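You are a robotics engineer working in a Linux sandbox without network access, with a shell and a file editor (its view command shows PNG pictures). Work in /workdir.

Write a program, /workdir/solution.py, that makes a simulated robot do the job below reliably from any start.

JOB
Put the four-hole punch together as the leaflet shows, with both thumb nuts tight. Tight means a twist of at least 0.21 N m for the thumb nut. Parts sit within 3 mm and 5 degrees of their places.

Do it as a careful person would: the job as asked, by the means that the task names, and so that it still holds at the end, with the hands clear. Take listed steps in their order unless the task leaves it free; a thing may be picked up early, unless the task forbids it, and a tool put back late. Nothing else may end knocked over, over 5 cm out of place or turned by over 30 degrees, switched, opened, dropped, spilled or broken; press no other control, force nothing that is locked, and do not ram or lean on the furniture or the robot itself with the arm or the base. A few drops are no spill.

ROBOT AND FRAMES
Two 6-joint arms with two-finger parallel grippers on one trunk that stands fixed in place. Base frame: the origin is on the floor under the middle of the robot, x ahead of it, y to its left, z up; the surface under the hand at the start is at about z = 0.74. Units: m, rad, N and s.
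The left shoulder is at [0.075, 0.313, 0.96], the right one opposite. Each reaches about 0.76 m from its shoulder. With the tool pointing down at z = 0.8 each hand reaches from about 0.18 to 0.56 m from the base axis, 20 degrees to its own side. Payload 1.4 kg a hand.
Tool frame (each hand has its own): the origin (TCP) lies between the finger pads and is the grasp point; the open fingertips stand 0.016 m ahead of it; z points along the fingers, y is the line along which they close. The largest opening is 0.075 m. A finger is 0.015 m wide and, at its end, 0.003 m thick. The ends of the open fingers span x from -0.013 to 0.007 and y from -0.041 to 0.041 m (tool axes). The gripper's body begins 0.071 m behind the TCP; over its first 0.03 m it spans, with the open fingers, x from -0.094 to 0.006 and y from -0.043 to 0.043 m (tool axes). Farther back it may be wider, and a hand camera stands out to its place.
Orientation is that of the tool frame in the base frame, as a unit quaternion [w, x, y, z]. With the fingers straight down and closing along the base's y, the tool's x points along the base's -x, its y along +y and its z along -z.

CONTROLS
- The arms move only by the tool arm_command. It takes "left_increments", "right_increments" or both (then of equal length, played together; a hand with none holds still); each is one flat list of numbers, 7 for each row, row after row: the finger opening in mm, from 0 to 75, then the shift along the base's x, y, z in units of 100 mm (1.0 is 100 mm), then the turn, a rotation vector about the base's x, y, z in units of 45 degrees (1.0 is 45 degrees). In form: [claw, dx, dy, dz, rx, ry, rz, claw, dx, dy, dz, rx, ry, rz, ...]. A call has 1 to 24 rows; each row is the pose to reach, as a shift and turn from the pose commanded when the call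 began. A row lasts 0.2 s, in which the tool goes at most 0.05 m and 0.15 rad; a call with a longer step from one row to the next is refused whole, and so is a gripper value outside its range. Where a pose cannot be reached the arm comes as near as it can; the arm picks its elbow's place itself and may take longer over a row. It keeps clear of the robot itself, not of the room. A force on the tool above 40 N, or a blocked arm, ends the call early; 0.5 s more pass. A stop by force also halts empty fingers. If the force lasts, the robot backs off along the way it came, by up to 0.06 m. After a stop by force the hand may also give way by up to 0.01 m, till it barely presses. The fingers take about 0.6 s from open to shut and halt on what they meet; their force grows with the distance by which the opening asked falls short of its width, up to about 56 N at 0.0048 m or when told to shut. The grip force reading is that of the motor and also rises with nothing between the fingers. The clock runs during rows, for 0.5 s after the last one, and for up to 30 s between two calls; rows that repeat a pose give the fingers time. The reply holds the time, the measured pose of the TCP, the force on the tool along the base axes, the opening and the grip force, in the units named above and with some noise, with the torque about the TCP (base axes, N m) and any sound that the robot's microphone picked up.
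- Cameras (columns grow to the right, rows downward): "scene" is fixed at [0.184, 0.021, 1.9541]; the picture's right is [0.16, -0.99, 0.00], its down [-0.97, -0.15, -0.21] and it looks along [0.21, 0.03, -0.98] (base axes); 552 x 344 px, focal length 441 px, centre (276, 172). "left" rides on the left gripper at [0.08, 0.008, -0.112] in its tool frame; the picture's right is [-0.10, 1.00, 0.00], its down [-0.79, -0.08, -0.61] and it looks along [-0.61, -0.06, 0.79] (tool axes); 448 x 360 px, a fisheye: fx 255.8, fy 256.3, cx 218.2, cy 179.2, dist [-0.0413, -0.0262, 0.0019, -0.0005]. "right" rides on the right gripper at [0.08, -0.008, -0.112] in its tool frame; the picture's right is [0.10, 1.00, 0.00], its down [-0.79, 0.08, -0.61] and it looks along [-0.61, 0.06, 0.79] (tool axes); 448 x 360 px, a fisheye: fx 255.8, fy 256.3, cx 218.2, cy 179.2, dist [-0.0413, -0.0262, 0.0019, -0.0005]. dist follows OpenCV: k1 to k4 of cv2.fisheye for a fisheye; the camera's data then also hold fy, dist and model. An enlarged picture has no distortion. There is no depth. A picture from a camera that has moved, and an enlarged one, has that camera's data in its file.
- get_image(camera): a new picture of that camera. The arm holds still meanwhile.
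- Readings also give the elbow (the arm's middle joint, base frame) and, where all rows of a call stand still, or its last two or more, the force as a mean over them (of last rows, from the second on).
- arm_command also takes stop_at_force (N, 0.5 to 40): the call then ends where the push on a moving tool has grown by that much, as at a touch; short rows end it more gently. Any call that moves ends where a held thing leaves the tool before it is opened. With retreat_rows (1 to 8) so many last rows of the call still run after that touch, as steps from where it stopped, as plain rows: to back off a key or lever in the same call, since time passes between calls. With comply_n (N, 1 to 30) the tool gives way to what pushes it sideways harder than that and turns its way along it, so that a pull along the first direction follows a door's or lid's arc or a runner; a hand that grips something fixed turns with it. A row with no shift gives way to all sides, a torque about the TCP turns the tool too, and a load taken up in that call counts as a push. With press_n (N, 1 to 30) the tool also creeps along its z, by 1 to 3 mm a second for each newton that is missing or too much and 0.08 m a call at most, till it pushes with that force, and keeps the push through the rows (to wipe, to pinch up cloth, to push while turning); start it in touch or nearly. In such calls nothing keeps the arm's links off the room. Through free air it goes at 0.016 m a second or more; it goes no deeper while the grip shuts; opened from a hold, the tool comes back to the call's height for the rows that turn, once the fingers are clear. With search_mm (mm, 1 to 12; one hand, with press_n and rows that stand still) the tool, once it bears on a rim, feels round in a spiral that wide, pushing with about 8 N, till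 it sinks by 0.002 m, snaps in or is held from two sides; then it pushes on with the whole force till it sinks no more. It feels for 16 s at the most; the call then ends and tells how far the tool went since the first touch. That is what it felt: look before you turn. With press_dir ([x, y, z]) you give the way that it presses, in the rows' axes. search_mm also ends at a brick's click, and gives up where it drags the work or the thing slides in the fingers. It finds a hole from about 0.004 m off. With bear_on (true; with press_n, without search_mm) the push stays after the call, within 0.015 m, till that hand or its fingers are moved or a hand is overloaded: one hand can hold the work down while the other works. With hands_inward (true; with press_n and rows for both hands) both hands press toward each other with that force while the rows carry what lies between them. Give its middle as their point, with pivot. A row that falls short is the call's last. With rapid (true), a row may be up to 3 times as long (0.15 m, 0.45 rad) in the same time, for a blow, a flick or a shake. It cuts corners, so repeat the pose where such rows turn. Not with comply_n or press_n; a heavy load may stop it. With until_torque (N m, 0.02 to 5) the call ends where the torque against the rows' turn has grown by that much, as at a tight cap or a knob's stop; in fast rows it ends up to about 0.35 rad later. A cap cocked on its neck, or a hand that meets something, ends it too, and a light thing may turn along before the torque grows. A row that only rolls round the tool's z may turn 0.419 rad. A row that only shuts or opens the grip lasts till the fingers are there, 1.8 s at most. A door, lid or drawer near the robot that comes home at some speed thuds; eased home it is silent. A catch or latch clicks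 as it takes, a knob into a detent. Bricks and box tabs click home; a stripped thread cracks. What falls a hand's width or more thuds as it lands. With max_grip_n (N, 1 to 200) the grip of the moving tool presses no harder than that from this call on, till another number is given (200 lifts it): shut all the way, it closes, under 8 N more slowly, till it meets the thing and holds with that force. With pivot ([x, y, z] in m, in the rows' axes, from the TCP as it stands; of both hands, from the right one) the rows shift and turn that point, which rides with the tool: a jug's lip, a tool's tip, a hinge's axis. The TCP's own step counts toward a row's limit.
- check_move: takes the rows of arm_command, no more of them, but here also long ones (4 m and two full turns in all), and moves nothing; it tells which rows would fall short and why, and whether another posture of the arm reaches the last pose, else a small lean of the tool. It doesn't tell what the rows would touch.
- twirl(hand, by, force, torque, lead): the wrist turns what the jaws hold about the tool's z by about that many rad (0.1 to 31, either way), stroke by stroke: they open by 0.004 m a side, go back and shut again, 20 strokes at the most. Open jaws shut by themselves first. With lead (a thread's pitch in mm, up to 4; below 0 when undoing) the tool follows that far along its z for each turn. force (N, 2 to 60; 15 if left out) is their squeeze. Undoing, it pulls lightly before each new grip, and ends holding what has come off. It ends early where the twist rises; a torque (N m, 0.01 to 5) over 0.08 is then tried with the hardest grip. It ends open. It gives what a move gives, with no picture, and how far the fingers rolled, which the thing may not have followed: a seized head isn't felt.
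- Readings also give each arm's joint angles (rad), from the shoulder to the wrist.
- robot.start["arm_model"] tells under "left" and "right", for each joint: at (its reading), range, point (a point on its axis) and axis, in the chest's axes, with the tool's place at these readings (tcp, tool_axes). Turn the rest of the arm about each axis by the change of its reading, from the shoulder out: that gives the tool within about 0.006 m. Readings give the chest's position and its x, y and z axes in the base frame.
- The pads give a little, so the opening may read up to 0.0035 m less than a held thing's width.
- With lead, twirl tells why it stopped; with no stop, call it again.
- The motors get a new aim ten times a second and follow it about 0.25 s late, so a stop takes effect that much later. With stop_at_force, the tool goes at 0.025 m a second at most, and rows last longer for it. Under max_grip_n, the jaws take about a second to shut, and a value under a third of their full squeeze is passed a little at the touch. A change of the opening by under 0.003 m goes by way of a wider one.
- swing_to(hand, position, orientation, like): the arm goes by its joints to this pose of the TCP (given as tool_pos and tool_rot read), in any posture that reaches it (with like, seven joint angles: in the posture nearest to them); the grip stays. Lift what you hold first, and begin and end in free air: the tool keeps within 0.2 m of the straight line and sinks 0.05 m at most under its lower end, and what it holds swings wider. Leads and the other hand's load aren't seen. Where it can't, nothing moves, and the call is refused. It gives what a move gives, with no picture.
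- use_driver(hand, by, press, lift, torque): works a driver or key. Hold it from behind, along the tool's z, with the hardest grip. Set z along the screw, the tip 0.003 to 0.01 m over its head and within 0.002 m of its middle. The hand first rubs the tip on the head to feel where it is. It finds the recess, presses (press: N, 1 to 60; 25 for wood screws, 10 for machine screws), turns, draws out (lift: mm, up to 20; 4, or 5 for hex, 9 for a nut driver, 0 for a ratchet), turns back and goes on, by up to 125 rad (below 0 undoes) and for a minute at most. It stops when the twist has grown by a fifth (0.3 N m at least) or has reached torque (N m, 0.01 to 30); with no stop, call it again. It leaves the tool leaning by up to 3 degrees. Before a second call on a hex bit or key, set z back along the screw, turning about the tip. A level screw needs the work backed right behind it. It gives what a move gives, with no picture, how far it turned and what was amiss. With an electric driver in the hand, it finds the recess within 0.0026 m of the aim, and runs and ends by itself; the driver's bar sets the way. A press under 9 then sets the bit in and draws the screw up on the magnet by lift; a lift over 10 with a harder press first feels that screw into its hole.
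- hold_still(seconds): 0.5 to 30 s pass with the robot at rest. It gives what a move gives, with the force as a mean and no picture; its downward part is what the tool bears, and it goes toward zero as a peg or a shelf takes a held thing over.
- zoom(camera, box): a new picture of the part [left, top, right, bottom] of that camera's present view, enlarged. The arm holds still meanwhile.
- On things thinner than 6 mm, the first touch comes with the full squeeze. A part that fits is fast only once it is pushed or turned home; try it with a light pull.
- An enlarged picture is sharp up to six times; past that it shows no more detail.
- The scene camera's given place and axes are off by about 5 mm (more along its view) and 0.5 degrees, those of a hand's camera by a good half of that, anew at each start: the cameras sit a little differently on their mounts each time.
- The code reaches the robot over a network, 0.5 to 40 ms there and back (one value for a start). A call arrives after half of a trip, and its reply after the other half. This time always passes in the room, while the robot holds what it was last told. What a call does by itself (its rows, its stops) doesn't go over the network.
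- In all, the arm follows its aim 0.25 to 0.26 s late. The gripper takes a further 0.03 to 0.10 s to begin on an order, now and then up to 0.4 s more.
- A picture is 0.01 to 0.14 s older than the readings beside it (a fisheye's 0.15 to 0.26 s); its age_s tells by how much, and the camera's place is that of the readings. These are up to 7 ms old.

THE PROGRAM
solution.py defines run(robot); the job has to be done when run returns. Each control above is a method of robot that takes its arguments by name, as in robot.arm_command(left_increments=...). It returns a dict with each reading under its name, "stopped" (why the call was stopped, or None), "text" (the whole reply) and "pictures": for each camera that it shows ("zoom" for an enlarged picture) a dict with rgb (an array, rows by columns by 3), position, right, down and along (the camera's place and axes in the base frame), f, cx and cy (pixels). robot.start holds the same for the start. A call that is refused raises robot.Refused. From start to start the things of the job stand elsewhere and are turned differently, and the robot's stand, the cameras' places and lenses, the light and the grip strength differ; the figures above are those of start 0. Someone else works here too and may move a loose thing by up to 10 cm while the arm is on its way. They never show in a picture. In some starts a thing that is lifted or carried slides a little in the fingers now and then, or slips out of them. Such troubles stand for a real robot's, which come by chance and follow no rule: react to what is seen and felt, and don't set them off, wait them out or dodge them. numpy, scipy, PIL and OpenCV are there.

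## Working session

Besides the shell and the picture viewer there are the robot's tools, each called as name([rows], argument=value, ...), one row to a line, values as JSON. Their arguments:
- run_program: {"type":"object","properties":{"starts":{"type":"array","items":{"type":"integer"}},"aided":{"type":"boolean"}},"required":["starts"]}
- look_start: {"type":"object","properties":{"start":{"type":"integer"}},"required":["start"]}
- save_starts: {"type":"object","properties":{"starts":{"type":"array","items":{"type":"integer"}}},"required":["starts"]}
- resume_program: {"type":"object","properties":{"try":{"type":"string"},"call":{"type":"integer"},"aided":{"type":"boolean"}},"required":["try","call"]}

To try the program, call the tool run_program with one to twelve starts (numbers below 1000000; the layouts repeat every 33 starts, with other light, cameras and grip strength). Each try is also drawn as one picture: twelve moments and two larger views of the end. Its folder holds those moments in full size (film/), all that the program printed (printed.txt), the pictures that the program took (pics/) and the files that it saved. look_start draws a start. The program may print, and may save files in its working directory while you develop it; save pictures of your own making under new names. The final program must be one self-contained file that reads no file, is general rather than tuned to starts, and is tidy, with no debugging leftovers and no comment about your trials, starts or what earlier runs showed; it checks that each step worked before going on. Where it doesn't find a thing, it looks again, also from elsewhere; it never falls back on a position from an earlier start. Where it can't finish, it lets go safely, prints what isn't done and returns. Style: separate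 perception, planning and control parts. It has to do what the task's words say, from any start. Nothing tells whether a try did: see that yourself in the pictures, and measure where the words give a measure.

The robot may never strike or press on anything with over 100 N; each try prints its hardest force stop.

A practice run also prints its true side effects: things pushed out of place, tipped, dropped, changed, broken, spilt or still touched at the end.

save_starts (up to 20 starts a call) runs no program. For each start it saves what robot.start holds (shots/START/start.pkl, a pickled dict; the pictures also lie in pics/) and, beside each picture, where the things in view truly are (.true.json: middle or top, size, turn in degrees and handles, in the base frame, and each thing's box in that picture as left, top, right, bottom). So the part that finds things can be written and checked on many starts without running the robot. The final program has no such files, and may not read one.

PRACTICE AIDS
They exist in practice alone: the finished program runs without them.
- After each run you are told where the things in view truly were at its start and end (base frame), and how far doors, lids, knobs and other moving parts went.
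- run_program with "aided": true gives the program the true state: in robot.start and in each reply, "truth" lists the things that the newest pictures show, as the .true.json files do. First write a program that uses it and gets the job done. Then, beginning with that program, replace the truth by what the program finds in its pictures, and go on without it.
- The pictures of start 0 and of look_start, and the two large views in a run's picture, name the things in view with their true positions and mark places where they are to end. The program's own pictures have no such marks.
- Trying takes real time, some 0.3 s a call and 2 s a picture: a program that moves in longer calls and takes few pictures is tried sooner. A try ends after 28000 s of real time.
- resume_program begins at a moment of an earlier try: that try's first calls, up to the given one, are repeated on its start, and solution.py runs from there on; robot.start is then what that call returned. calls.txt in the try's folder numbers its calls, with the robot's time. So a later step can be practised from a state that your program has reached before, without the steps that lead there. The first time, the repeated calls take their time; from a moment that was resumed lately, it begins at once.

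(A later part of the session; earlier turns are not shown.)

```bash
cd /workdir; for s in 3 4 7; do echo == $s; grep -n " nut " runs/029_start$s/log.txt | grep -v "thing\|blob" | sed -e 's/force \[[^]]*\]//' -e 's/lag \[[^]]*\]//' | cut -c5-150 | tail -42; done; grep -n "SETBACK\|FAILED" runs/029_start{3,4,7}/log.txt | cut -c1-200
```

```text
== 3
  325   29  233 PICK thumb nut right [ 335.7 -162.8  746.9] tilt 0 cost 0.8 pitch 0 final True
  348   29  245   nut settled open 25.1 grip 58.3 moment [-0.03, 0.03, 0.01]   Mz 0.08 tcp [ 1.2 -1.5 37.2] yaw -32.5
  350   29  246   nut landed open 25.1 grip 58.4 moment [0.05, 0.04, -0.03]   Mz 0.08 tcp [-1.6 -3.2 24.4] yaw -32.4
  358   30  248   nut turned 18 open 25.0 grip 58.0 moment [-0.08, -0.15, 0.03]   Mz -0.38 tcp [-2.3  2.8 21.6] yaw 87.8
  359   30  249   nut pulled open 25.0 grip 57.4 moment [-0.07, -0.1, 0.02]   Mz 0.22 tcp [-2.9  3.8 21.9] yaw 88.1
  368   30  255   nut seen 0.60 [ -5.2 -61.1   0.3  -0.5   0.    6.4]
  374   30  257   nut stroke open 26.8 grip 14.5 moment [-0.01, 0.08, 0.07]   Mz -0.05 tcp [-1.9  5.8 22.2] yaw 88.2
  381   30  262   nut seen 0.49 [  3.1 -68.6   0.9  -0.3  -0.4   4.6]
  387   30  264   nut stroke open 27.5 grip 10.1 moment [-0.08, 0.05, 0.09]   Mz -0.29 tcp [-4.3  5.8 17.9] yaw 88.3
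  395   30  269   nut seen 0.46 [  9.2 -61.7   1.2  -0.3  -0.4   2.2]
  401   30  271   nut stroke open 25.4 grip 11.9 moment [0.06, 0.0, 0.08]   Mz -0.23 tcp [-4.1  3.9 15. ] yaw 88.1
  408   30  276   nut seen 0.46 [ 22.3 -51.3   1.6  -0.3  -0.4   0.6]
  414   30  278   nut stroke open 25.8 grip 9.1 moment [-0.01, 0.16, 0.08]   Mz -0.17 tcp [-4.5  5.1 16.4] yaw 88.4
  422   30  283   nut seen 0.48 [ 28.4 -58.6   2.   -0.3  -0.4  -1. ]
  428   30  285   nut stroke open 26.9 grip 14.6 moment [0.02, -0.02, 0.05]   Mz -0.01 tcp [-4.9  6.5 14. ] yaw 88.3
  436   30  290   nut seen 0.52 [ 26.1 -58.5   2.1  -0.4  -0.4  -2.4]
  442   30  292   nut stroke open 27.5 grip 9.4 moment [-0.03, -0.04, 0.04]   Mz -0.05 tcp [-3.9  3.9 13.5] yaw 87.9
  449   30  297   nut seen 0.53 [ 34.1 -52.9   2.3  -0.2  -0.3  -3.2]
  455   30  299   nut stroke open 25.7 grip 10.7 moment [-0.12, 0.0, 0.04]   Mz -0.39 tcp [-3.5  4.  14. ] yaw 88.4
  463   30  304   nut seen 0.41 [ 20.4 -52.9   1.7  -0.2  -0.4  -3.5]
  469   30  306   nut stroke open 25.6 grip 16.3 moment [-0.16, 0.11, 0.04]   Mz -0.02 tcp [-4.2  3.3 13.9] yaw 87.9
  477   31  311   nut seen 0.48 [ 30.6 -52.3   2.2  -0.3  -0.2  -4.5]
  483   31  313   nut stroke open 25.4 grip 15.4 moment [-0.09, 0.03, 0.05]   Mz -0.16 tcp [-4.1  3.4 14.7] yaw 88.4
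  491   31  318   nut seen 0.46 [ 29.2 -42.4   2.1  -0.2  -0.2  -5.1]
  494   31  320   nut stopped open 25.8 grip 15.4 moment [0.06, -0.03, -0.04]   Mz 0.00 tcp [-5.2 -0.1 14.6] yaw -63.7
  499   31  325   nut seen 0.45 [ 13.4 -28.3   1.1  -0.1  -0.2  -4.6]
  503   31  327   nut stopped open 24.0 grip 12.0 moment [-0.05, 0.03, 0.01]   Mz 0.00 tcp [-5.6 -9.2 16. ] yaw -86.3
  508   31  332   nut seen 0.42 [ 18.2 -49.8   1.7  -0.2  -0.2  -5.3]
  511   31  334   nut gripped open 26.3 grip 55.7 moment [-0.07, 0.05, 0.0]   Mz 0.20 tcp [-2.9 -1.3 13.5] yaw -32.2
  512   31  335   nut slow 1 open 26.2 grip 55.3 moment [0.0, -0.07, 0.12]   Mz -0.21 tcp [-3.3 -0.8 13.4] yaw -32.4
  513   31  336   nut slow 2 open 26.2 grip 55.4 moment [-0.14, 0.06, 0.17]   Mz -0.49 tcp [-3.3 -0.8 13.4] yaw -33.0
  514   31  337   nut slow 3 open 26.2 grip 54.9 moment [-0.09, 0.0, 0.24]   Mz -0.51 tcp [-3.5 -0.6 13.4] yaw -34.2
  515   31  338   nut slow 4 open 26.2 grip 55.3 moment [-0.03, 0.0, 0.27]   Mz -0.60 tcp [-3.5 -0.6 13.4] yaw -35.5
  516   31  339   nut slow 5 open 26.2 grip 55.6 moment [0.05, -0.08, 0.27]   Mz -0.65 tcp [-3.5 -0.6 13.6] yaw -36.8
  517   31  340   nut slow 6 open 26.3 grip 55.2 moment [0.01, -0.08, 0.3]   Mz -0.66 tcp [-3.5 -0.9 13.5] yaw -38.2
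  518   31  341   nut slow 7 open 26.3 grip 55.5 moment [0.02, -0.08, 0.33]   Mz -0.73 tcp [-3.5 -0.9 13.5] yaw -39.4
  519   31  342   nut slow 8 open 26.3 grip 55.3 moment [0.11, -0.14, 0.35]   Mz -0.55 tcp [-3.5 -1.  13.6] yaw -41.0
  523   31  346   nut seen 0.25 [ 35.3 -13.    1.   -0.3  -0.6  -0.8]
== 4
  371   30  255 PICK thumb nut right [ 564.4 -146.3  746.9] tilt 0 cost 6.8 pitch 23 final False
  405   31  272 PICK thumb nut left [318.1 132.2 746.6] tilt 0 cost 1.1 pitch 0 final True
  430   32  284   nut settled open 25.4 grip 53.9 moment [-0.01, -0.01, -0.03]   Mz -0.02 tcp [-1.5 -1.  33.3] yaw -89.2
  431   32  285   nut landed open 25.4 grip 54.1 moment [0.01, 0.01, -0.01]   Mz -0.07 tcp [-1.7 -0.3 25.5] yaw -89.2
  439   32  287   nut turned 18 open 25.3 grip 54.0 moment [-0.12, -0.3, 0.04]   Mz -0.32 tcp [-0.4  4.9 22.6] yaw 36.3
  441   32  288   nut pulled open 25.3 grip 53.6 moment [-0.11, -0.3, -0.04]   Mz 0.08 tcp [-0.5  5.8 23.4] yaw 36.5
  450   32  294   nut seen 0.66 [-60.1 -28.7  -0.1  -0.9   0.4   4.7]
  456   32  296   nut stroke open 25.7 grip 15.7 moment [0.07, 0.15, 0.07]   Mz 0.06 tcp [-0.   7.8 16.6] yaw 36.9
  463   32  301   nut seen 0.60 [-63.6 -32.9  -0.2  -0.9   0.4   3.9]
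  470   32  303   nut stroke open 25.6 grip 9.9 moment [-0.13, -0.11, 0.07]   Mz 0.00 tcp [-1.5  6.8 15.7] yaw 36.7
  478   32  308   nut seen 0.76 [-31.5  -3.5  -0.   -0.3   0.4   4. ]
  484   32  310   nut stroke open 25.5 grip 9.8 moment [0.04, 0.13, 0.0]   Mz 0.02 tcp [-1.   4.4 19.5] yaw 36.6
  492   32  315   nut seen 0.74 [-31.9  -3.9  -0.   -0.2   0.4   3.3]
  498   32  317   nut stroke open 26.0 grip 10.3 moment [-0.22, -0.07, 0.04]   Mz -0.32 tcp [-0.4  4.1 18.1] yaw 36.8
  506   32  322   nut seen 0.75 [-30.1  -0.6   0.   -0.3   0.4   2.4]
  512   32  324   nut stroke open 25.7 grip 9.6 moment [-0.13, -0.07, 0.04]   Mz -0.26 tcp [-0.6  4.7 17.8] yaw 37.0
  519   32  329   nut seen 0.72 [-31.8  -3.9  -0.   -0.3   0.4   1.7]
  525   32  331   nut stroke open 25.8 grip 9.9 moment [-0.09, -0.16, 0.05]   Mz -0.06 tcp [-0.3  5.9 17. ] yaw 37.1
  533   33  336   nut seen 0.79 [-30.7  -4.5  -0.   -0.3   0.4   0.8]
  539   33  338   nut stroke open 25.7 grip 15.3 moment [-0.09, 0.05, 0.05]   Mz 0.13 tcp [-0.7  4.7 19.4] yaw 36.5
  547   33  343   nut seen 0.76 [-27.9  -2.6  -0.   -0.2   0.3   0. ]
  553   33  345   nut stroke open 25.5 grip 10.2 moment [-0.12, -0.06, 0.07]   Mz -0.35 tcp [-0.   5.1 18.3] yaw 37.0
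  560   33  350   nut seen 0.79 [-20.5   9.   -0.1  -0.1   0.2  -1.1]
  566   33  352   nut stopped open 25.9 grip 10.8 moment [0.0, 0.09, 0.06]   Mz 0.00 tcp [-2.  3. 18.] yaw 76.2
  574   33  357   nut seen 0.80 [-19.   -2.6  -0.1  -0.1   0.2  -1.6]
  577   33  359   nut stopped open 26.6 grip 12.6 moment [-0.02, -0.09, -0.03]   Mz 0.00 tcp [-0.7 -2.4 19.7] yaw -111.9
  582   33  364   nut seen 0.74 [-17.8  -1.9  -0.1   0.    0.2  -1.8]
  585   33  366   nut gripped open 26.6 grip 52.4 moment [-0.02, -0.02, 0.0]   Mz -0.10 tcp [ 0.8  1.8 18.5] yaw -88.6
  586   33  367   nut slow 1 open 26.6 grip 52.3 moment [-0.01, 0.05, 0.1]   Mz -0.54 tcp [ 1.1  1.6 18.8] yaw -88.9
  587   33  368   nut slow 2 open 26.6 grip 52.0 moment [-0.01, -0.12, 0.17]   Mz -0.49 tcp [ 0.7  1.8 18.3] yaw -89.9
  588   33  369   nut slow 3 open 26.6 grip 52.7 moment [0.0, -0.18, 0.13]   Mz -0.26 tcp [ 0.7  1.6 18.3] yaw -91.2
  589   33  370   nut slow 4 open 26.6 grip 52.0 moment [0.01, 0.4, 0.19]   Mz -0.70 tcp [ 0.8  1.6 18.4] yaw -91.9
  590   33  371   nut slow 5 open 26.6 grip 51.9 moment [-0.02, 0.01, 0.28]   Mz -0.69 tcp [ 0.9  1.9 18.6] yaw -93.5
  591   33  372   nut slow 6 open 26.6 grip 52.3 moment [0.07, 0.23, 0.28]   Mz -0.83 tcp [ 0.9  1.9 18.4] yaw -94.7
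  592   33  373   nut slow 7 open 26.6 grip 52.1 moment [0.05, 0.35, 0.27]   Mz -0.91 tcp [ 0.6  1.6 18.4] yaw -96.1
  593   33  374   nut slow 8 open 26.6 grip 51.7 moment [0.06, 0.28, 0.29]   Mz -0.78 tcp [ 0.8  1.7 18.4] yaw -97.6
  594   33  375   nut slow 9 open 26.6 grip 52.1 moment [0.02, 0.3, 0.31]   Mz -0.88 tcp [ 0.7  1.8 18.4] yaw -98.8
  594   33  376   nut slow 10 open 26.6 grip 52.3 moment [0.04, 0.2, 0.34]   Mz -0.81 tcp [ 0.8  1.7 18.5] yaw -100.1
  595   33  377   nut slow 11 open 26.6 grip 52.0 moment [-0.02, -0.02, 0.33]   Mz -0.85 tcp [ 0.7  1.7 18.3] yaw -101.2
  596   33  378   nut slow 12 open 26.4 grip 51.2 moment [-0.03, -0.17, 0.37]   Mz -0.97 tcp [ 0.3  1.9 18. ] yaw -102.9
  600   33  382   nut seen 0.69 [10.5  7.8 -0.   0.4 -0.  -0.8]
== 7
  356   34  247 PICK thumb nut right [ 439.1 -449.7  746.8] tilt 0 cost 8.7 pitch 15 final True
  382   35  260   nut settled open 24.9 grip 59.1 moment [0.0, 0.05, -0.02]   Mz 0.01 tcp [ 3.  -4.5 35.8] yaw -45.1
  384   35  261   nut landed open 24.9 grip 58.9 moment [0.05, -0.08, 0.01]   Mz -0.43 tcp [ 3.3 -3.4 26.3] yaw -45.0
  392   35  263   nut turned 17 open 24.9 grip 58.6 moment [-0.09, -0.1, 0.01]   Mz 0.12 tcp [ 0.9 -0.4 25. ] yaw 89.7
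  393   35  264   nut pulled open 24.9 grip 59.0 moment [-0.02, -0.24, 0.07]   Mz 0.44 tcp [ 2.  -2.2 25.7] yaw 89.5
  401   35  270   nut seen 0.80 [-6.5  1.6  0.1  0.   0.2  6.3]
  407   35  272   nut stroke open 25.5 grip 15.5 moment [0.03, -0.03, 0.06]   Mz -0.02 tcp [-0.5  2.5 22.7] yaw 90.0
  415   35  277   nut seen 0.76 [-7.  -4.8  0.1 -0.1  0.2  5.8]
  421   35  279   nut stroke open 25.8 grip 11.2 moment [0.01, 0.24, 0.1]   Mz -0.17 tcp [ 0.5  3.3 21.9] yaw 89.9
  428   35  284   nut seen 0.77 [-6.8 -7.9  0.1 -0.1  0.2  5.4]
  434   35  286   nut stroke open 25.6 grip 14.8 moment [-0.03, 0.17, 0.02]   Mz -0.20 tcp [ 1.   1.7 20.6] yaw 90.3
  441   35  291   nut seen 0.76 [-7.2 -9.4  0.1 -0.2  0.   4.8]
  447   35  293   nut stroke open 25.7 grip 15.9 moment [-0.04, 0.1, 0.08]   Mz -0.58 tcp [-1.1  1.  20.8] yaw 90.1
  455   35  298   nut seen 0.75 [ -5.8 -19.2   0.   -0.2   0.    4.2]
  461   35  300   nut stroke open 25.8 grip 16.0 moment [0.01, -0.06, 0.03]   Mz -0.29 tcp [-1.3  3.6 23.7] yaw 90.1
  468   35  305   nut seen 0.74 [ -5.4 -18.9   0.   -0.3  -0.1   3.7]
  474   35  307   nut stroke open 25.7 grip 16.0 moment [-0.03, 0.32, 0.11]   Mz -0.30 tcp [ 0.2  3.3 21.7] yaw 89.8
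  481   36  312   nut seen 0.75 [ -2.2 -17.8  -0.1  -0.4  -0.2   3.2]
  487   36  314   nut stroke open 25.3 grip 16.0 moment [-0.08, -0.13, 0.04]   Mz -0.03 tcp [-1.1  1.3 20.9] yaw 89.6
  495   36  319   nut seen 0.76 [ -4.1 -21.9  -0.   -0.4  -0.2   2.4]
  500   36  321   nut stroke open 25.3 grip 15.4 moment [0.01, -0.01, 0.07]   Mz -0.23 tcp [-1.1  2.7 24.1] yaw 90.0
  508   36  326   nut seen 0.78 [  4.2 -47.9  -0.4  -1.1  -0.7   2. ]
  513   36  328   nut stopped open 26.1 grip 15.4 moment [-0.04, -0.03, -0.16]   Mz 0.00 tcp [-4.2 -3.1 20.9] yaw -173.3
  518   36  333   nut seen 0.70 [ 10.7 -55.2  -0.6  -1.3  -0.9   1.9]
  522   36  335   nut stopped open 26.1 grip 11.9 moment [-0.08, 0.01, 0.0]   Mz 0.00 tcp [ 0.2 -4.5 24.4] yaw -51.7
  526   36  340   nut seen 0.73 [ 13.9 -64.3  -0.8  -1.4  -1.    2.1]
  529   36  342   nut gripped open 25.1 grip 56.8 moment [-0.02, 0.03, 0.07]   Mz 0.36 tcp [-0.1 -2.4 24.1] yaw -45.7
  530   36  343   nut slow 1 open 25.1 grip 57.2 moment [-0.03, 0.07, 0.27]   Mz 0.01 tcp [-0.1 -2.6 24.1] yaw -45.9
  531   36  344   nut slow 2 open 25.1 grip 57.0 moment [-0.13, 0.25, 0.36]   Mz -0.25 tcp [-0.1 -2.6 24.1] yaw -45.9
  532   36  345   nut slow 3 open 25.1 grip 57.4 moment [0.06, 0.04, 0.68]   Mz -0.47 tcp [-0.1 -2.2 24.1] yaw -46.3
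  533   36  346   nut slow 4 open 25.1 grip 57.6 moment [0.05, -0.08, 0.82]   Mz -0.89 tcp [ 0.2 -2.5 24.1] yaw -46.5
  534   36  347   nut slow 5 open 25.1 grip 58.1 moment [-0.08, 0.32, 1.09]   Mz -0.95 tcp [ 0.3 -2.2 24.8] yaw -47.0
  535   36  348   nut slow 6 open 25.0 grip 57.8 moment [0.01, 0.09, 1.02]   Mz -1.20 tcp [ 0.1 -3.1 24.4] yaw -47.7
  538   36  352   nut seen 0.74 [  7.7 -36.3  -0.3  -0.8  -0.5   1.4]
runs/029_start4/log.txt:64:  111   24  118 SETBACK the right arm was stopped: stopped in row 8 (right hand): the held thing left the tool; the commanded pose is now the measured one
```

```bash
cd /workdir; ls runs/029_start5 runs/029_start5/dbg | head -80; cat runs/029_start5/printed.txt | tail -5; ls runs/029_start5/*.txt
```

```text
runs/029_start5:
calls.txt
dbg
film
film.png
log.txt
pics
printed.txt
solution.py

runs/029_start5/dbg:
0001_pre.jpg
0002_ref.jpg
0003_held.jpg
0004_held.jpg
0005_held.jpg
0006_held.jpg
0007_held.jpg
0008_held.jpg
0009_ref.jpg
0010_done.jpg
0011_ref.jpg
0012_done.jpg
0013_pre.jpg
0014_held.jpg
0015_ref.jpg
0016_ref.jpg
0017_done.jpg
0018_pre.jpg
0019_held.jpg
0020_ref.jpg
0021_ref.jpg
0022_done.jpg
0023_pre.jpg
0024_ref.jpg
0025_held.jpg
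0026_ref.jpg
0027_held.jpg
0028_held.jpg
0029_held.jpg
0030_ref.jpg
0031_done.jpg
0032_ref.jpg
0033_done.jpg
0034_ref.jpg
0035_done.jpg
0036_ref.jpg
0037_done.jpg
0038_pre.jpg
0039_held.jpg
0040_ref.jpg
0041_ref.jpg
0042_nut.jpg
0043_ref.jpg
0044_nut.jpg
0045_ref.jpg
0046_nut.jpg
0047_ref.jpg
0048_nut.jpg
0049_ref.jpg
0050_nut.jpg
0051_ref.jpg
0052_nut.jpg
0053_ref.jpg
0054_nut.jpg
0055_ref.jpg
0056_nut.jpg
0057_ref.jpg
0058_nut.jpg
0059_ref.jpg
0060_nut.jpg
0061_ref.jpg
0062_nut.jpg
0063_ref.jpg
0064_nut.jpg
0065_ref.jpg
0066_done.jpg
ck_collar.pkl
ck_guide_bar.pkl
ck_paper_bed.pkl
runs/029_start5/calls.txt
runs/029_start5/log.txt
runs/029_start5/printed.txt
```

```bash
cd /workdir; cat dev/dbg.py; grep -il "crack\|click\|thud" runs/029_*/*.txt; tail -3 runs/029_start7/calls.txt | cut -c1-300
```

```text
import os, pickle, time
cv2.setNumThreads(1)
np.set_printoptions(precision=1, suppress=True, linewidth=200)
DBG = dict(n=0, robot=None, t=0.0, dir='.')
def log(*a):
    with open(DBG['dir'] + '/log.txt', 'a') as f: print('%5.0f %4.0f %4d' % (DBG['t'], time.process_time(), DBG.get('calls', 0)), *a, file=f)
def overlay(view, items=(), text=''):
    im = view.rgb.copy()
    edge = cv2.morphologyEx(view.masked.astype(np.uint8), cv2.MORPH_GRADIENT, np.ones((2, 2), np.uint8)) > 0
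    im[edge] = (0, 160, 255)
    for k, t in enumerate(items):
        for u in Trace.of(view, t.shape, t.place, [o for o in items if o is not t]).pixels:
            cv2.circle(im, (int(u[0] * 8), int(u[1] * 8)), 5, [(255, 0, 255), (0, 255, 0), (0, 255, 255)][k % 3], -1, shift=3)
    cv2.putText(im, text, (3, 14), 0, 0.45, (255, 0, 0), 1)
    return im
def show(tag, views, items=(), text=''):
    DBG['n'] += 1
    os.makedirs(DBG['dir'] + '/dbg', exist_ok=True)
    ims = [overlay(v, items, text) for v in views]; h = max(i.shape[0] for i in ims)
    cv2.imwrite(DBG['dir'] + '/dbg/%04d_%s.jpg' % (DBG['n'], tag), np.hstack([np.pad(i, ((0, h - i.shape[0]), (0, 0), (0, 0))) for i in ims])[:, :, ::-1], [cv2.IMWRITE_JPEG_QUALITY, 85])
    return DBG['n']
def dump(name, obj):
    os.makedirs(DBG['dir'] + '/dbg', exist_ok=True)
    pickle.dump(obj, open(DBG['dir'] + '/dbg/' + name + '.pkl', 'wb'))
class Spy:
    def __init__(s, robot): s.r = robot; s.start = robot.start; s.Refused = robot.Refused; s.truth = robot.start.get('truth'); DBG['calls'] = 0
    def __getattr__(s, k):
        def f(**kw):
            DBG['calls'] += 1
            r = getattr(s.r, k)(**kw); DBG['t'] = r.get('time', DBG['t']); s.truth = r.get('truth', s.truth); s.last = r
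            extra = [l for l in r.get('text', '').split('\n') if k not in ('zoom', 'get_image') and not l.startswith(('left', 'right', 'time', 'chest')) and l.strip()]
            if extra: log('  reply', k, extra)
            return r
        return f

def KINDS(): return {k.name: k for k in BARS + SMALL_PARTS + (DIE_RACK, PIN_RACK, LEAFLET, TRUNK)}
TRUE_NAMES = {'base': 'punch base', 'paper bed': 'paper bed', 'handle bar': 'press bar', 'guide bar': 'guide bar', 'die': 'punch die', 'spring': 'return spring', 'pin': 'punch pin', 'collar': 'spacer collar', 'thumb nut': 'thumb nut'}
def truth_near(thing):
    T = [t for t in (DBG['robot'].truth or []) if t['name'] == TRUE_NAMES.get(thing.kind.name)]
    if not T: return 'no truth'
    t = min(T, key=lambda t: np.linalg.norm(t['centre'] - thing.middle))
    return 'truth %s tilt %s yaw %s err %s' % (np.multiply(t['centre'], 1e3), t.get('tilt'), t.get('yaw'), (thing.middle - t['centre']) * 1e3)
def checkpoint(tag, scene, **extra):
    n = DBG['calls']; log('CHECKPOINT', tag, 'call', n)
    dump('ck_%s' % tag, dict(call=n, extra=extra, start=DBG['start'], bare=np.packbits(scene.bare), things=[(t.kind.name, t.place, t.seated) for t in scene.things],
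         arms=[(a.model.errors, a.model.mount, a.model.table, a.aim, a.grip, a.goal, a.burden, a.trim, {k: v for k, v in a.reply.items() if k != 'pictures'}) for a in scene.arms]))
def begin(robot, resume=None):
    robot = DBG['robot'] = Spy(robot); DBG['start'] = robot.start
    if not resume: return robot, Scene([Arm(robot, s) for s in ('left', 'right')])
    D = pickle.load(open('/workdir/runs/%s/dbg/ck_%s.pkl' % resume, 'rb')); now = robot.start; DBG['start'] = robot.start = D['start']; DBG['calls'] = D['call']
    scene = Scene([Arm(robot, s) for s in ('left', 'right')])
    for a, d in zip(scene.arms, D['arms']):
        a.model.errors, a.model.mount, a.model.table, a.aim, a.grip = d[:5]; a.reply = d[-1]; a.goal = a.model.true(a.aim)
        if len(d) > 6: a.goal, a.burden, a.trim = d[5:8]
    scene.things = [Thing(KINDS()[n], p, s) for n, p, s in D['things']]; scene.bare = np.unpackbits(D['bare']).reshape(Chart(.002).shape) > 0
    DBG['extra'] = D.get('extra')
    return robot, scene
def keep(tag, shots, **kw):
    dump('%s%04d' % (tag, DBG['n'] + 1), dict(shots=[(s.model.kinematics.shoulder[1] > 0, s.posture, s.opening, s.pictures) for s in shots], truth=DBG['robot'].truth, **kw))
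def rel(arm, tool, held):
    place = tool @ held.place; t = twist_between(place, arm.tool @ held.place); R = place[:3, :3] if not held.kind.small else about(2, yaw_of(tool) + np.pi)
    return np.r_[t[:3] @ R, t[3:] @ R] * 1e3
def which_start(robot):
    T = robot.start.get('truth') or []; P = np.array([t['centre'] for t in T]); best = (9, -1)
    for s in range(20):
        import json; Q = json.load(open('/workdir/dev/starts.json'))[str(s)]
        d = np.median(np.linalg.norm(P[:, None] - np.array(Q), axis=2).min(1)); best = min(best, (d, s))
    return best[1]
def peak():
    import resource; return resource.getrusage(resource.RUSAGE_SELF).ru_maxrss // 1024
runs/029_start1/log.txt
351 538.4 s arm_command
352 538.4 s zoom
353 538.5 s zoom
```

```bash
cd /workdir; grep -v "blob\| nut " runs/029_start7/log.txt | sed -n '30,200p' | cut -c1-210
```

```text
   67   28  108 thing die [594.9 217.9 748.5] yaw -0 tilt 0
   67   28  108 thing pin [ 396.9 -403.4  769.8] yaw 0 tilt 0
   67   28  108 thing die [402.5 549.6 748.3] yaw 0 tilt 0
   67   28  108 thing pin [ 714.3 -329.1  763.6] yaw 0 tilt 0
   67   28  108 thing die [615.4  43.9 748.7] yaw -0 tilt 0
   67   28  108 thing pin [ 756.2 -248.6  765.1] yaw -0 tilt 0
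   67   28  108 thing die [652.7 460.3 747.6] yaw -0 tilt 0
   67   28  108 errors [  1.7  -0.   -2.2 114.4  -9.8  32.2  24.3  18.3  20.7  26.7  -2.9  -9.    0.5  -0.5  -0.3   1.8  -0.4  -2.5]
   67   28  108 errors [ -0.7  -4.    1.6 -42.4 -15.5   3.6  29.7  11.2  12.1 -11.2  -1.3  -0.1  -2.9  -7.1  -0.    0.8  -0.1  -1. ]
   67   28  108 CHECKPOINT survey call 108
   67   28  108 PICK paper bed left [485.2 282.4 749.2] tilt 0 cost 1.3 pitch 8 final True
   98   28  112  bar 0.99 1493 [10.2  0.8 -0.4  0.6 -0.6 -1.9]
   98   28  112  bar 0.96 1438 [ 7.9  0.5  0.8  0.5 -0.1 -0.5]
   98   28  112  delta [18.1  1.3  0.4  1.1 -0.8 -2.4] truth [485. 287. 749.] tilt 0 yaw 1.0 err [ 1.4 -5.5 -2.3]
  106   28  115  closed 0.0576 59.0 miss [ 1.4 -1.1  1.5  1.  -0.2  1.4]
  115   28  118 balance [ 1.8 -2.9 -1.4  6.2 -0.5  0.8] weight [ 2.6  2.4 -1.5]
  115   28  119  ref 0.94 1315 [-4.1 -4.1  1.8  0.5 -3.1  1.8] sd [3.5 4.3 2.4 0.3 0.2 0.5]
  117   28  121  held [-1.   0.   8.7] [ 3.   1.2 -1.3 -1.2 -0.2  0.8] 0.80 truth [489.  44. 831.] tilt 1 yaw -83.0 err [ 1.4 -6.6 -0.7]
  121   28  122   settled [-4.   1.8 -3.8  0.1 -1.5 53.4]
  123   29  124  held [-2.2 -0.2  9.5] [ 4.3  4.2 -0.6 -0.  -0.1 -0. ] 0.80 truth [491.  45. 814.] tilt 1 yaw -83.0 err [ 1.1 -6.9 -0.9]
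  123   29  124   gap [45.8 45.4] [-3.1  5.6  2.1 -1.1  0.3 45.6] [-1.9, 0.8, -1.1]
  136   29  128  held [-2.3 -0.3  9.5] [ 2.8  1.1 -1.  -0.   0.   0.1] 0.87 truth [491.  47. 807.] tilt 0 yaw -83.0 err [ 2.1 -6.8 -0.4]
  136   29  128   gap [38.5 40. ] [-1.  -0.3  0.5 -3.1  1.5 39.3] [3.4, -1.8, -1.9]
  140   29  130  held [-2.3 -0.2  9.5] [-0.3 -0.9  1.1  0.   0.  -0.1] 0.83 truth [492.  47. 788.] tilt 1 yaw -83.0 err [ 1.9 -6.5 -0.7]
  140   29  130   gap [17.8 22. ] [ 3.  -8.7 -0.2 -3.   2.5 19.9] [1.0, -0.9, -2.3]
  145   29  132  held [-2.3 -0.2  9.5] [-5.1  0.7  0.   0.1  0.1 -0.2] 0.81 truth [492.  47. 768.] tilt 0 yaw -83.0 err [ 1.5 -7.  -0.6]
  145   29  132   gap [-1.3  1.5] [-0.1 -4.3  1.5 -2.8  1.7  0.1] [0.3, -0.7, -1.5]
  149   29  136  ref 0.95 684 [-0.2  0.8 -0.9  1.   0.1  0.7] sd [2.7 4.7 1.  0.2 1.6 0.3]
  149   29  136  done 0.98 [  5.5 -39.2   2.3  -0.3   2.3   0.7] [-0.2  1. ] truth [492.  47. 767.] tilt 0 yaw -83.0 err [ 1.3 -6.9  1.2]
  149   29  136 CHECKPOINT paper_bed call 136
  149   29  136 PICK collar left [305.1 375.4 746.9] tilt 0 cost 1.9 pitch 0 final True
  155   29  140  close 681 c0.91 e0.66 [ 0.  -6.6 -6.7  0. ]
  155   29  140  fit 0.90 [ 2.7  4.1  0.   0.2 -0.7 -1.2]
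  155   29  140  delta [ 4.   3.2 -0.   2.4 -0.2 -2.1] truth [306. 378. 746.] tilt 0 yaw 159.0 err [ 1.5 -2.8 -1.2]
  162   29  143  closed 0.0203 59.0 miss [ 2.1 -2.3 -1.6  1.3  0.8  1.2]
  167   30  146  held [-1.5  0.  11.8] [ 0.5 -0.2  0.  -0.4 -0.1  0.9] 0.93 truth [479. 207. 833.] tilt 1 yaw -175.0 err [ 2.2 -7.8 -2.1]
  167   30  147  ref 0.96 325 [ 3.3 -5.  -4.   0.4 -2.2  0.2] sd [4.  3.7 2.5 0.3 0.2 0.9]
  172   30  148   settled [ 0.   3.1  2.  -0.1  0.5 43.5]
  173   30  149   gap [30.8 30.8] [-7.8 -4.3  1.8  0.3 -0.8 30.8] [0.9, 0.6, 0.7]
  175   30  150   gap [-1.5 -1.5] [-5.2 -3.5  1.8  0.5 -1.3 -1.5] [1.8, 0.4, 2.5]
  179   30  154  ref 0.84 269 [ 7.1 -1.9 -2.1  0.6  0.3  0.6] sd [3.3 2.7 2.  0.3 0.2 0.7]
  179   30  154  done 0.85 [ 1.9 -7.4  0.   0.2 -0.2  0. ] [0. 0.] truth [480. 203. 774.] tilt 0 yaw -175.0 err [ 1.4 -6.5 -1.2]
  184   30  155 PICK collar right [304.2 111.2 748.4] tilt 0 cost 3.2 pitch 15 final True
  192   30  160  close 741 c0.98 e0.68 [-6. -6.  0.  0.]
  192   30  160  fit 0.94 [ 0.6  3.9  0.  -0.1 -0.1 -0.2]
  192   30  160  delta [ 5.2  7.3 -0.   1.3  2.3 -0.2] truth [305. 115. 746.] tilt 0 yaw -9.0 err [ 0.6 -1.5  2.2]
  199   30  163  closed 0.0201 59.2 miss [ 1.3 -1.6 -1.8  1.4  0.5  1. ]
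  204   30  166  held [ 0.   0.  13.5] [-1.7  3.2  1.8 -0.6  0.1  0.4] 0.94 truth [ 517. -111.  831.] tilt 0 yaw -45.0 err [ 1. -4. -2.]
  204   30  167  ref 0.72 531 [-9.  -2.  -1.8 -1.3 -0.7  3.7] sd [3.6 4.2 1.9 0.3 0.1 0.7]
  209   30  168   settled [-2.   7.3 -2.2 -1.2 -0.3 42.7]
  211   30  169   gap [34.6 34.6] [-1.7  1.1 -0.2 -0.6 -0.2 34.6] [1.3, 0.1, 4.2]
  212   30  170   gap [33.2 33.2] [ -4.2 -19.   -0.2  -0.8  -0.6  33.2] [-2.1, -1.4, 14.8]
  217   30  174  ref 0.74 384 [-1.5 -2.   1.3 -0.2  0.1  0.7] sd [3.5 4.6 1.5 0.3 0.1 0.8]
  217   30  174  done 0.32 [  2.8 -16.2   0.    3.8  -3.7   0. ] [0. 0.] truth [ 480. -148.  750.] tilt 90 yaw 176.0 err [40.7 28.6 26.5]
  217   30  174 CHECKPOINT collar call 174
  217   30  174 PICK guide bar right [ 489.  -174.3  748. ] tilt 0 cost 7.0 pitch 37 final True
  221   31  178  bar 0.98 677 [ 0.1 -2.1 -4.2  2.9 -0.3 -2.3]
  221   31  178  bar 0.98 688 [-0.1  2.6  0.1 -0.2  0.9 -1.1]
  221   31  178  delta [ 0.   0.6 -4.   2.7  0.6 -3.4] no truth
  229   31  181  closed 0.0258 58.9 miss [-6.4 11.9  2.  -2.  -0.6 -1.4]
  238   31  184 balance [ -1.4  -6.9   6.9 -18.2   2.   -0.2] weight [4.3 1.  6.7]
  238   31  185  ref 0.82 1079 [ 1.5 -1.   0.3 -0.6 12.4  0.7] sd [4.8 4.6 2.9 0.6 4.3 1.6]
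  241   31  187  held [ 5.1  0.  12.2] [-0.5  0.7 -5.1 -1.5  0.2 -0.3] 0.81 no truth
  241   31  188  ref 0.11 434 [ 0.2  0.2 -0.   0.8  0.1  0.7] sd [4.9 5.  2.1 0.5 1.5 1.5]
  245   31  189   settled [-6.  -3.9  1.6  1.1 -0.8 34.5]
  247   31  191  held [ 3.6  0.2 11.9] [ 0.  -0.9  0.2 -0.1  0.1  0.1] 0.92 no truth
  247   31  191   gap [25.  30.1] [-17.3 -14.7   2.3   2.   -3.   27.6] [0.0, 0.6, 0.4]
  259   31  195  in hand wide 0.73 -> 0.92 [ 0.7 -3.2  3.8  0.1  0.1 -0.2]
  259   31  195  held [ 3.6  0.3 12. ] [ 0.7 -3.2  3.8  0.1  0.1 -0.2] 0.92 no truth
  259   31  195   gap [25.7 30.5] [ -7.1 -13.9  -2.8   3.1  -5.5  28.1] [0.5, 0.0, -0.2]
  261   32  197  held [ 3.7  0.3 11.8] [-0.   2.5  3.7 -0.1 -0.2  0.1] 0.92 no truth
  261   32  198  ref 0.31 357 [ 0.3 -0.4 -0.8  0.4  0.  -2.1] sd [4.9 5.  2.2 0.3 1.5 0.8]
  266   32  199   settled [-6.4 -5.  -0.4 -0.5 -1.3 32.8]
  267   32  201  held [ 3.6  0.1 11.9] [-0.  -6.2 -1.3 -0.1  0.1  0.2] 0.93 no truth
  267   32  201   gap [25.2 30. ] [-14.  -13.8   2.8   1.4  -3.7  27.6] [0.2, 1.2, -0.3]
  279   32  205  held [ 3.5  0.2 12. ] [-0.7  0.1 -0.7  0.1  0.1 -0.3] 0.92 no truth
  279   32  205   gap [26.1 30.4] [-15.1 -12.1   3.4   1.   -8.   28.2] [1.3, 0.9, -1.3]
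  281   32  207  held [ 3.7  0.4 11.8] [ 0.1  1.2  2.1 -0.  -0.1  0.2] 0.80 no truth
  281   32  208  ref 0.97 261 [ 3.1  0.7  1.1 -1.5 -0.3  1.6] sd [3.7 5.  1.9 0.9 1.5 1.6]
  286   32  209   settled [-2.4 -4.4 -2.9  0.3 -1.1 30.6]
  287   32  211  held [ 3.6  0.3 11.9] [-0.1 -5.8 -0.7 -0.   0.1 -0. ] 0.91 no truth
  287   32  211   gap [23.6 28.6] [ -9.5 -11.2  -4.7  -0.5  -1.   26.1] [0.4, 0.6, 1.5]
  300   32  215  held [ 3.7  0.4 11.9] [-0.2  3.   0.2 -0.  -0.   0.1] 0.93 no truth
  300   32  215   gap [23.8 28.9] [ -5.4 -11.5   1.3   3.5  -2.4  26.3] [0.9, 0.0, -0.1]
  301   32  217  held [ 3.6  0.3 12. ] [-0.4  0.4  0.2  0.1  0.  -0.1] 0.89 no truth
  301   32  218  ref 1.00 263 [ 6.6  0.5  2.5  1.9  0.1 -1.5] sd [3.9 5.  1.9 0.8 1.5 1.5]
  306   32  219   settled [-2.  -2.7 -4.7 -0.2 -1.2 31.8]
  308   32  221  held [ 3.7  0.4 11.9] [-0.2  0.6  1.9  0.  -0.1 -0.2] 0.87 no truth
  308   32  221   gap [25.4 30.4] [-9.3 -4.8 -7.5  0.5 -2.1 27.9] [0.8, 0.0, 2.1]
  320   33  225  held [ 3.7  0.3 11.8] [-0.6 -3.1 -1.2 -0.1  0.1  0.2] 0.92 no truth
  320   33  225   gap [19.9 31.1] [-13.4 -24.5   7.8  13.9  -3.1  25.3] [1.4, 0.4, -1.7]
  322   33  227  held [ 3.6  0.4 12. ] [-0.  -0.2  3.5 -0.1 -0.2  0.1] 0.81 no truth
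  322   33  228  ref 0.04 439 [-0.2 -0.1  0.1 -0.6 -0.1 -0.3] sd [5.  5.  2.2 0.7 1.5 1.3]
  326   33  229   settled [-1.6 -1.1 -2.6  0.4 -2.1 31.4]
  328   33  231  held [ 3.5  0.1 12.1] [-0.   1.6 -2.2  0.1  0.2 -0.2] 0.93 no truth
  328   33  231   gap [24.9 29.4] [-13.8  -3.3  -0.1   1.   -2.8  27.2] [-3.1, -1.7, -0.9]
  341   33  235  held [ 3.6  0.3 11.9] [ 0.3 20.3  6.7  0.2  0.1 -0.2] 0.93 no truth
  341   33  235   gap [20.1 14.7] [ 14.5  28.  -48.4  -9.7 -11.6  17.5] [2.1, 2.8, -2.5]
  346   33  237  in hand wide 0.50 -> 0.95 [ 3.3 47.8  0.7  0.3 -0.1 -0.5]
  346   33  237  held [ 3.7  0.3 11.7] [ 3.3 47.8  0.7  0.3 -0.1 -0.5] 0.95 no truth
  346   33  237   gap [14.5  3.7] [ 17.7  45.1 -47.8  -9.8 -10.9   9.2] [-9.4, -1.6, 0.8]
  348   33  239  in hand wide 0.57 -> 0.77 [ 0.9 45.8  1.7 -0.1  0.1  0.1]
  348   33  239  held [ 3.7  0.3 11.4] [ 0.9 45.8  1.7 -0.1  0.1  0.1] 0.77 no truth
  348   33  239   gap [15.   4.5] [ 23.5  44.  -48.5  -9.1 -10.3   9.8] [-1.0, 1.3, 0.1]
  350   34  241  in hand wide 0.57 -> 0.73 [ 3.1 43.6 -0.5  0.9 -0.2 -1.5]
  350   34  241  held [ 3.4  0.3 11.8] [ 3.1 43.6 -0.5  0.9 -0.2 -1.5] 0.73 no truth
  350   34  241   gap [15.1  4.5] [ 26.9  43.9 -50.3 -10.3 -10.1   9.9] [-5.1, -0.7, -0.2]
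  351   34  243  in hand wide 0.49 -> 0.74 [ 4.4 45.6 -0.4 -0.  -0.4 -0.3]
  351   34  243  held [ 4.1  0.2 10.5] [ 4.4 45.6 -0.4 -0.  -0.4 -0.3] 0.74 no truth
  351   34  243   gap [14.9  5. ] [ 26.3  41.8 -52.7  -9.9 -10.5  10. ] [-2.2, 1.3, -0.3]
  356   34  247  ref 0.92 489 [-1.6  0.7 -0.7  0.7 -0.8  1.9] sd [3.2 4.8 1.9 0.3 2.3 0.3]
  356   34  247  done 0.40 [12.3  4.6 -4.6  1.   0.4 21.2] [17.7 24.8] no truth
  356   34  247 CHECKPOINT guide_bar call 247
  363   34  251  close 1004 c0.93 e0.74 [-6.  0.  0.  0.]
  363   34  251  fit 0.89 [ 0.3  4.   0.   0.2 -0.5 -0.4]
  363   34  251  delta [ 4.9 13.6 -0.   0.7 -0.3 -1.5] no truth
  370   34  254  closed 0.0249 58.6 miss [ 0.1 -3.7 -0.8  1.1  1.2  2.1]
  378   35  258  held [ 0.5  0.  12.7] [  0.7 -27.6  -0.6  -2.    0.2   2.7] 0.92 no truth
  378   35  259  ref 0.87 754 [ 1.1  6.2  6.5 -0.1  4.1  1.6] sd [3.7 3.4 1.1 0.2 0.2 0.8]
  401   35  270  ref 0.74 572 [ 5.2  4.2 -1.   0.1 -1.1  0.1] sd [2.7 3.4 1.2 0.2 0.1 0.5]
  415   35  277  ref 0.71 559 [ 1.4  3.5 -0.9  0.5  0.1 -0.3] sd [2.8 3.4 1.3 0.2 0.1 0.5]
  428   35  284  ref 0.80 572 [ 1.3  4.1 -1.6  0.1 -0.5 -0.1] sd [2.6 3.  1.2 0.2 0.1 0.4]
  441   35  291  ref 0.83 560 [-0.7  3.2  0.5  0.2  0.3 -0.3] sd [2.8 3.7 1.2 0.2 0.1 0.5]
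  455   35  298  ref 0.84 560 [-0.6  2.7 -0.2  0.1 -0.5 -0.2] sd [2.7 3.7 1.2 0.2 0.1 0.5]
  468   35  305  ref 0.84 567 [-0.3  2.4  1.7 -0.3  0.8 -0.1] sd [2.8 3.3 1.2 0.2 0.1 0.5]
  481   35  312  ref 0.84 570 [-0.1  2.7 -0.6  0.5 -0.1 -0.2] sd [2.8 3.1 1.2 0.2 0.1 0.5]
  495   36  319  ref 0.84 568 [-1.   1.   0.1 -0.1 -0.3 -0.2] sd [2.8 3.3 1.2 0.2 0.1 0.5]
  508   36  326  ref 0.62 572 [-0.7  8.6  8.   1.1  0.8  0.6] sd [3.2 3.2 1.3 0.2 0.1 0.5]
  513   36  328   reply arm_command ['stopped in row 11 (right hand): the torque grew by the amount asked; the commanded pose is now the measured one']
  518   36  333  ref 0.65 585 [-1.3  5.4  2.1  0.5  0.1 -0.2] sd [3.3 3.3 1.2 0.2 0.1 0.5]
  522   36  335   reply arm_command ['stopped in row 3 (right hand): the torque grew by the amount asked; the commanded pose is now the measured one']
  526   36  340  ref 0.63 589 [-2.7  4.5 -1.6  0.4 -1.1 -0.1] sd [3.2 3.7 1.2 0.2 0.1 0.5]
  538   36  352  ref 0.92 620 [  0.6 -14.8 -14.3  -0.6  -0.4   1. ] sd [2.8 2.9 1.  0.2 0.1 0.5]
  538   36  353  ref 0.74 601 [ 1.   3.6  0.1  1.7 -0.8  2.9] sd [3.1 4.2 1.2 0.2 0.1 0.6]
  538   36  353  done 0.64 [-14.    2.6  -0.   -2.6  -0.9  -0.4] [-0.4 -0.4] no truth
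  538   36  353 CHECKPOINT thumb_nut call 353
  538   36  353 peak 207
```

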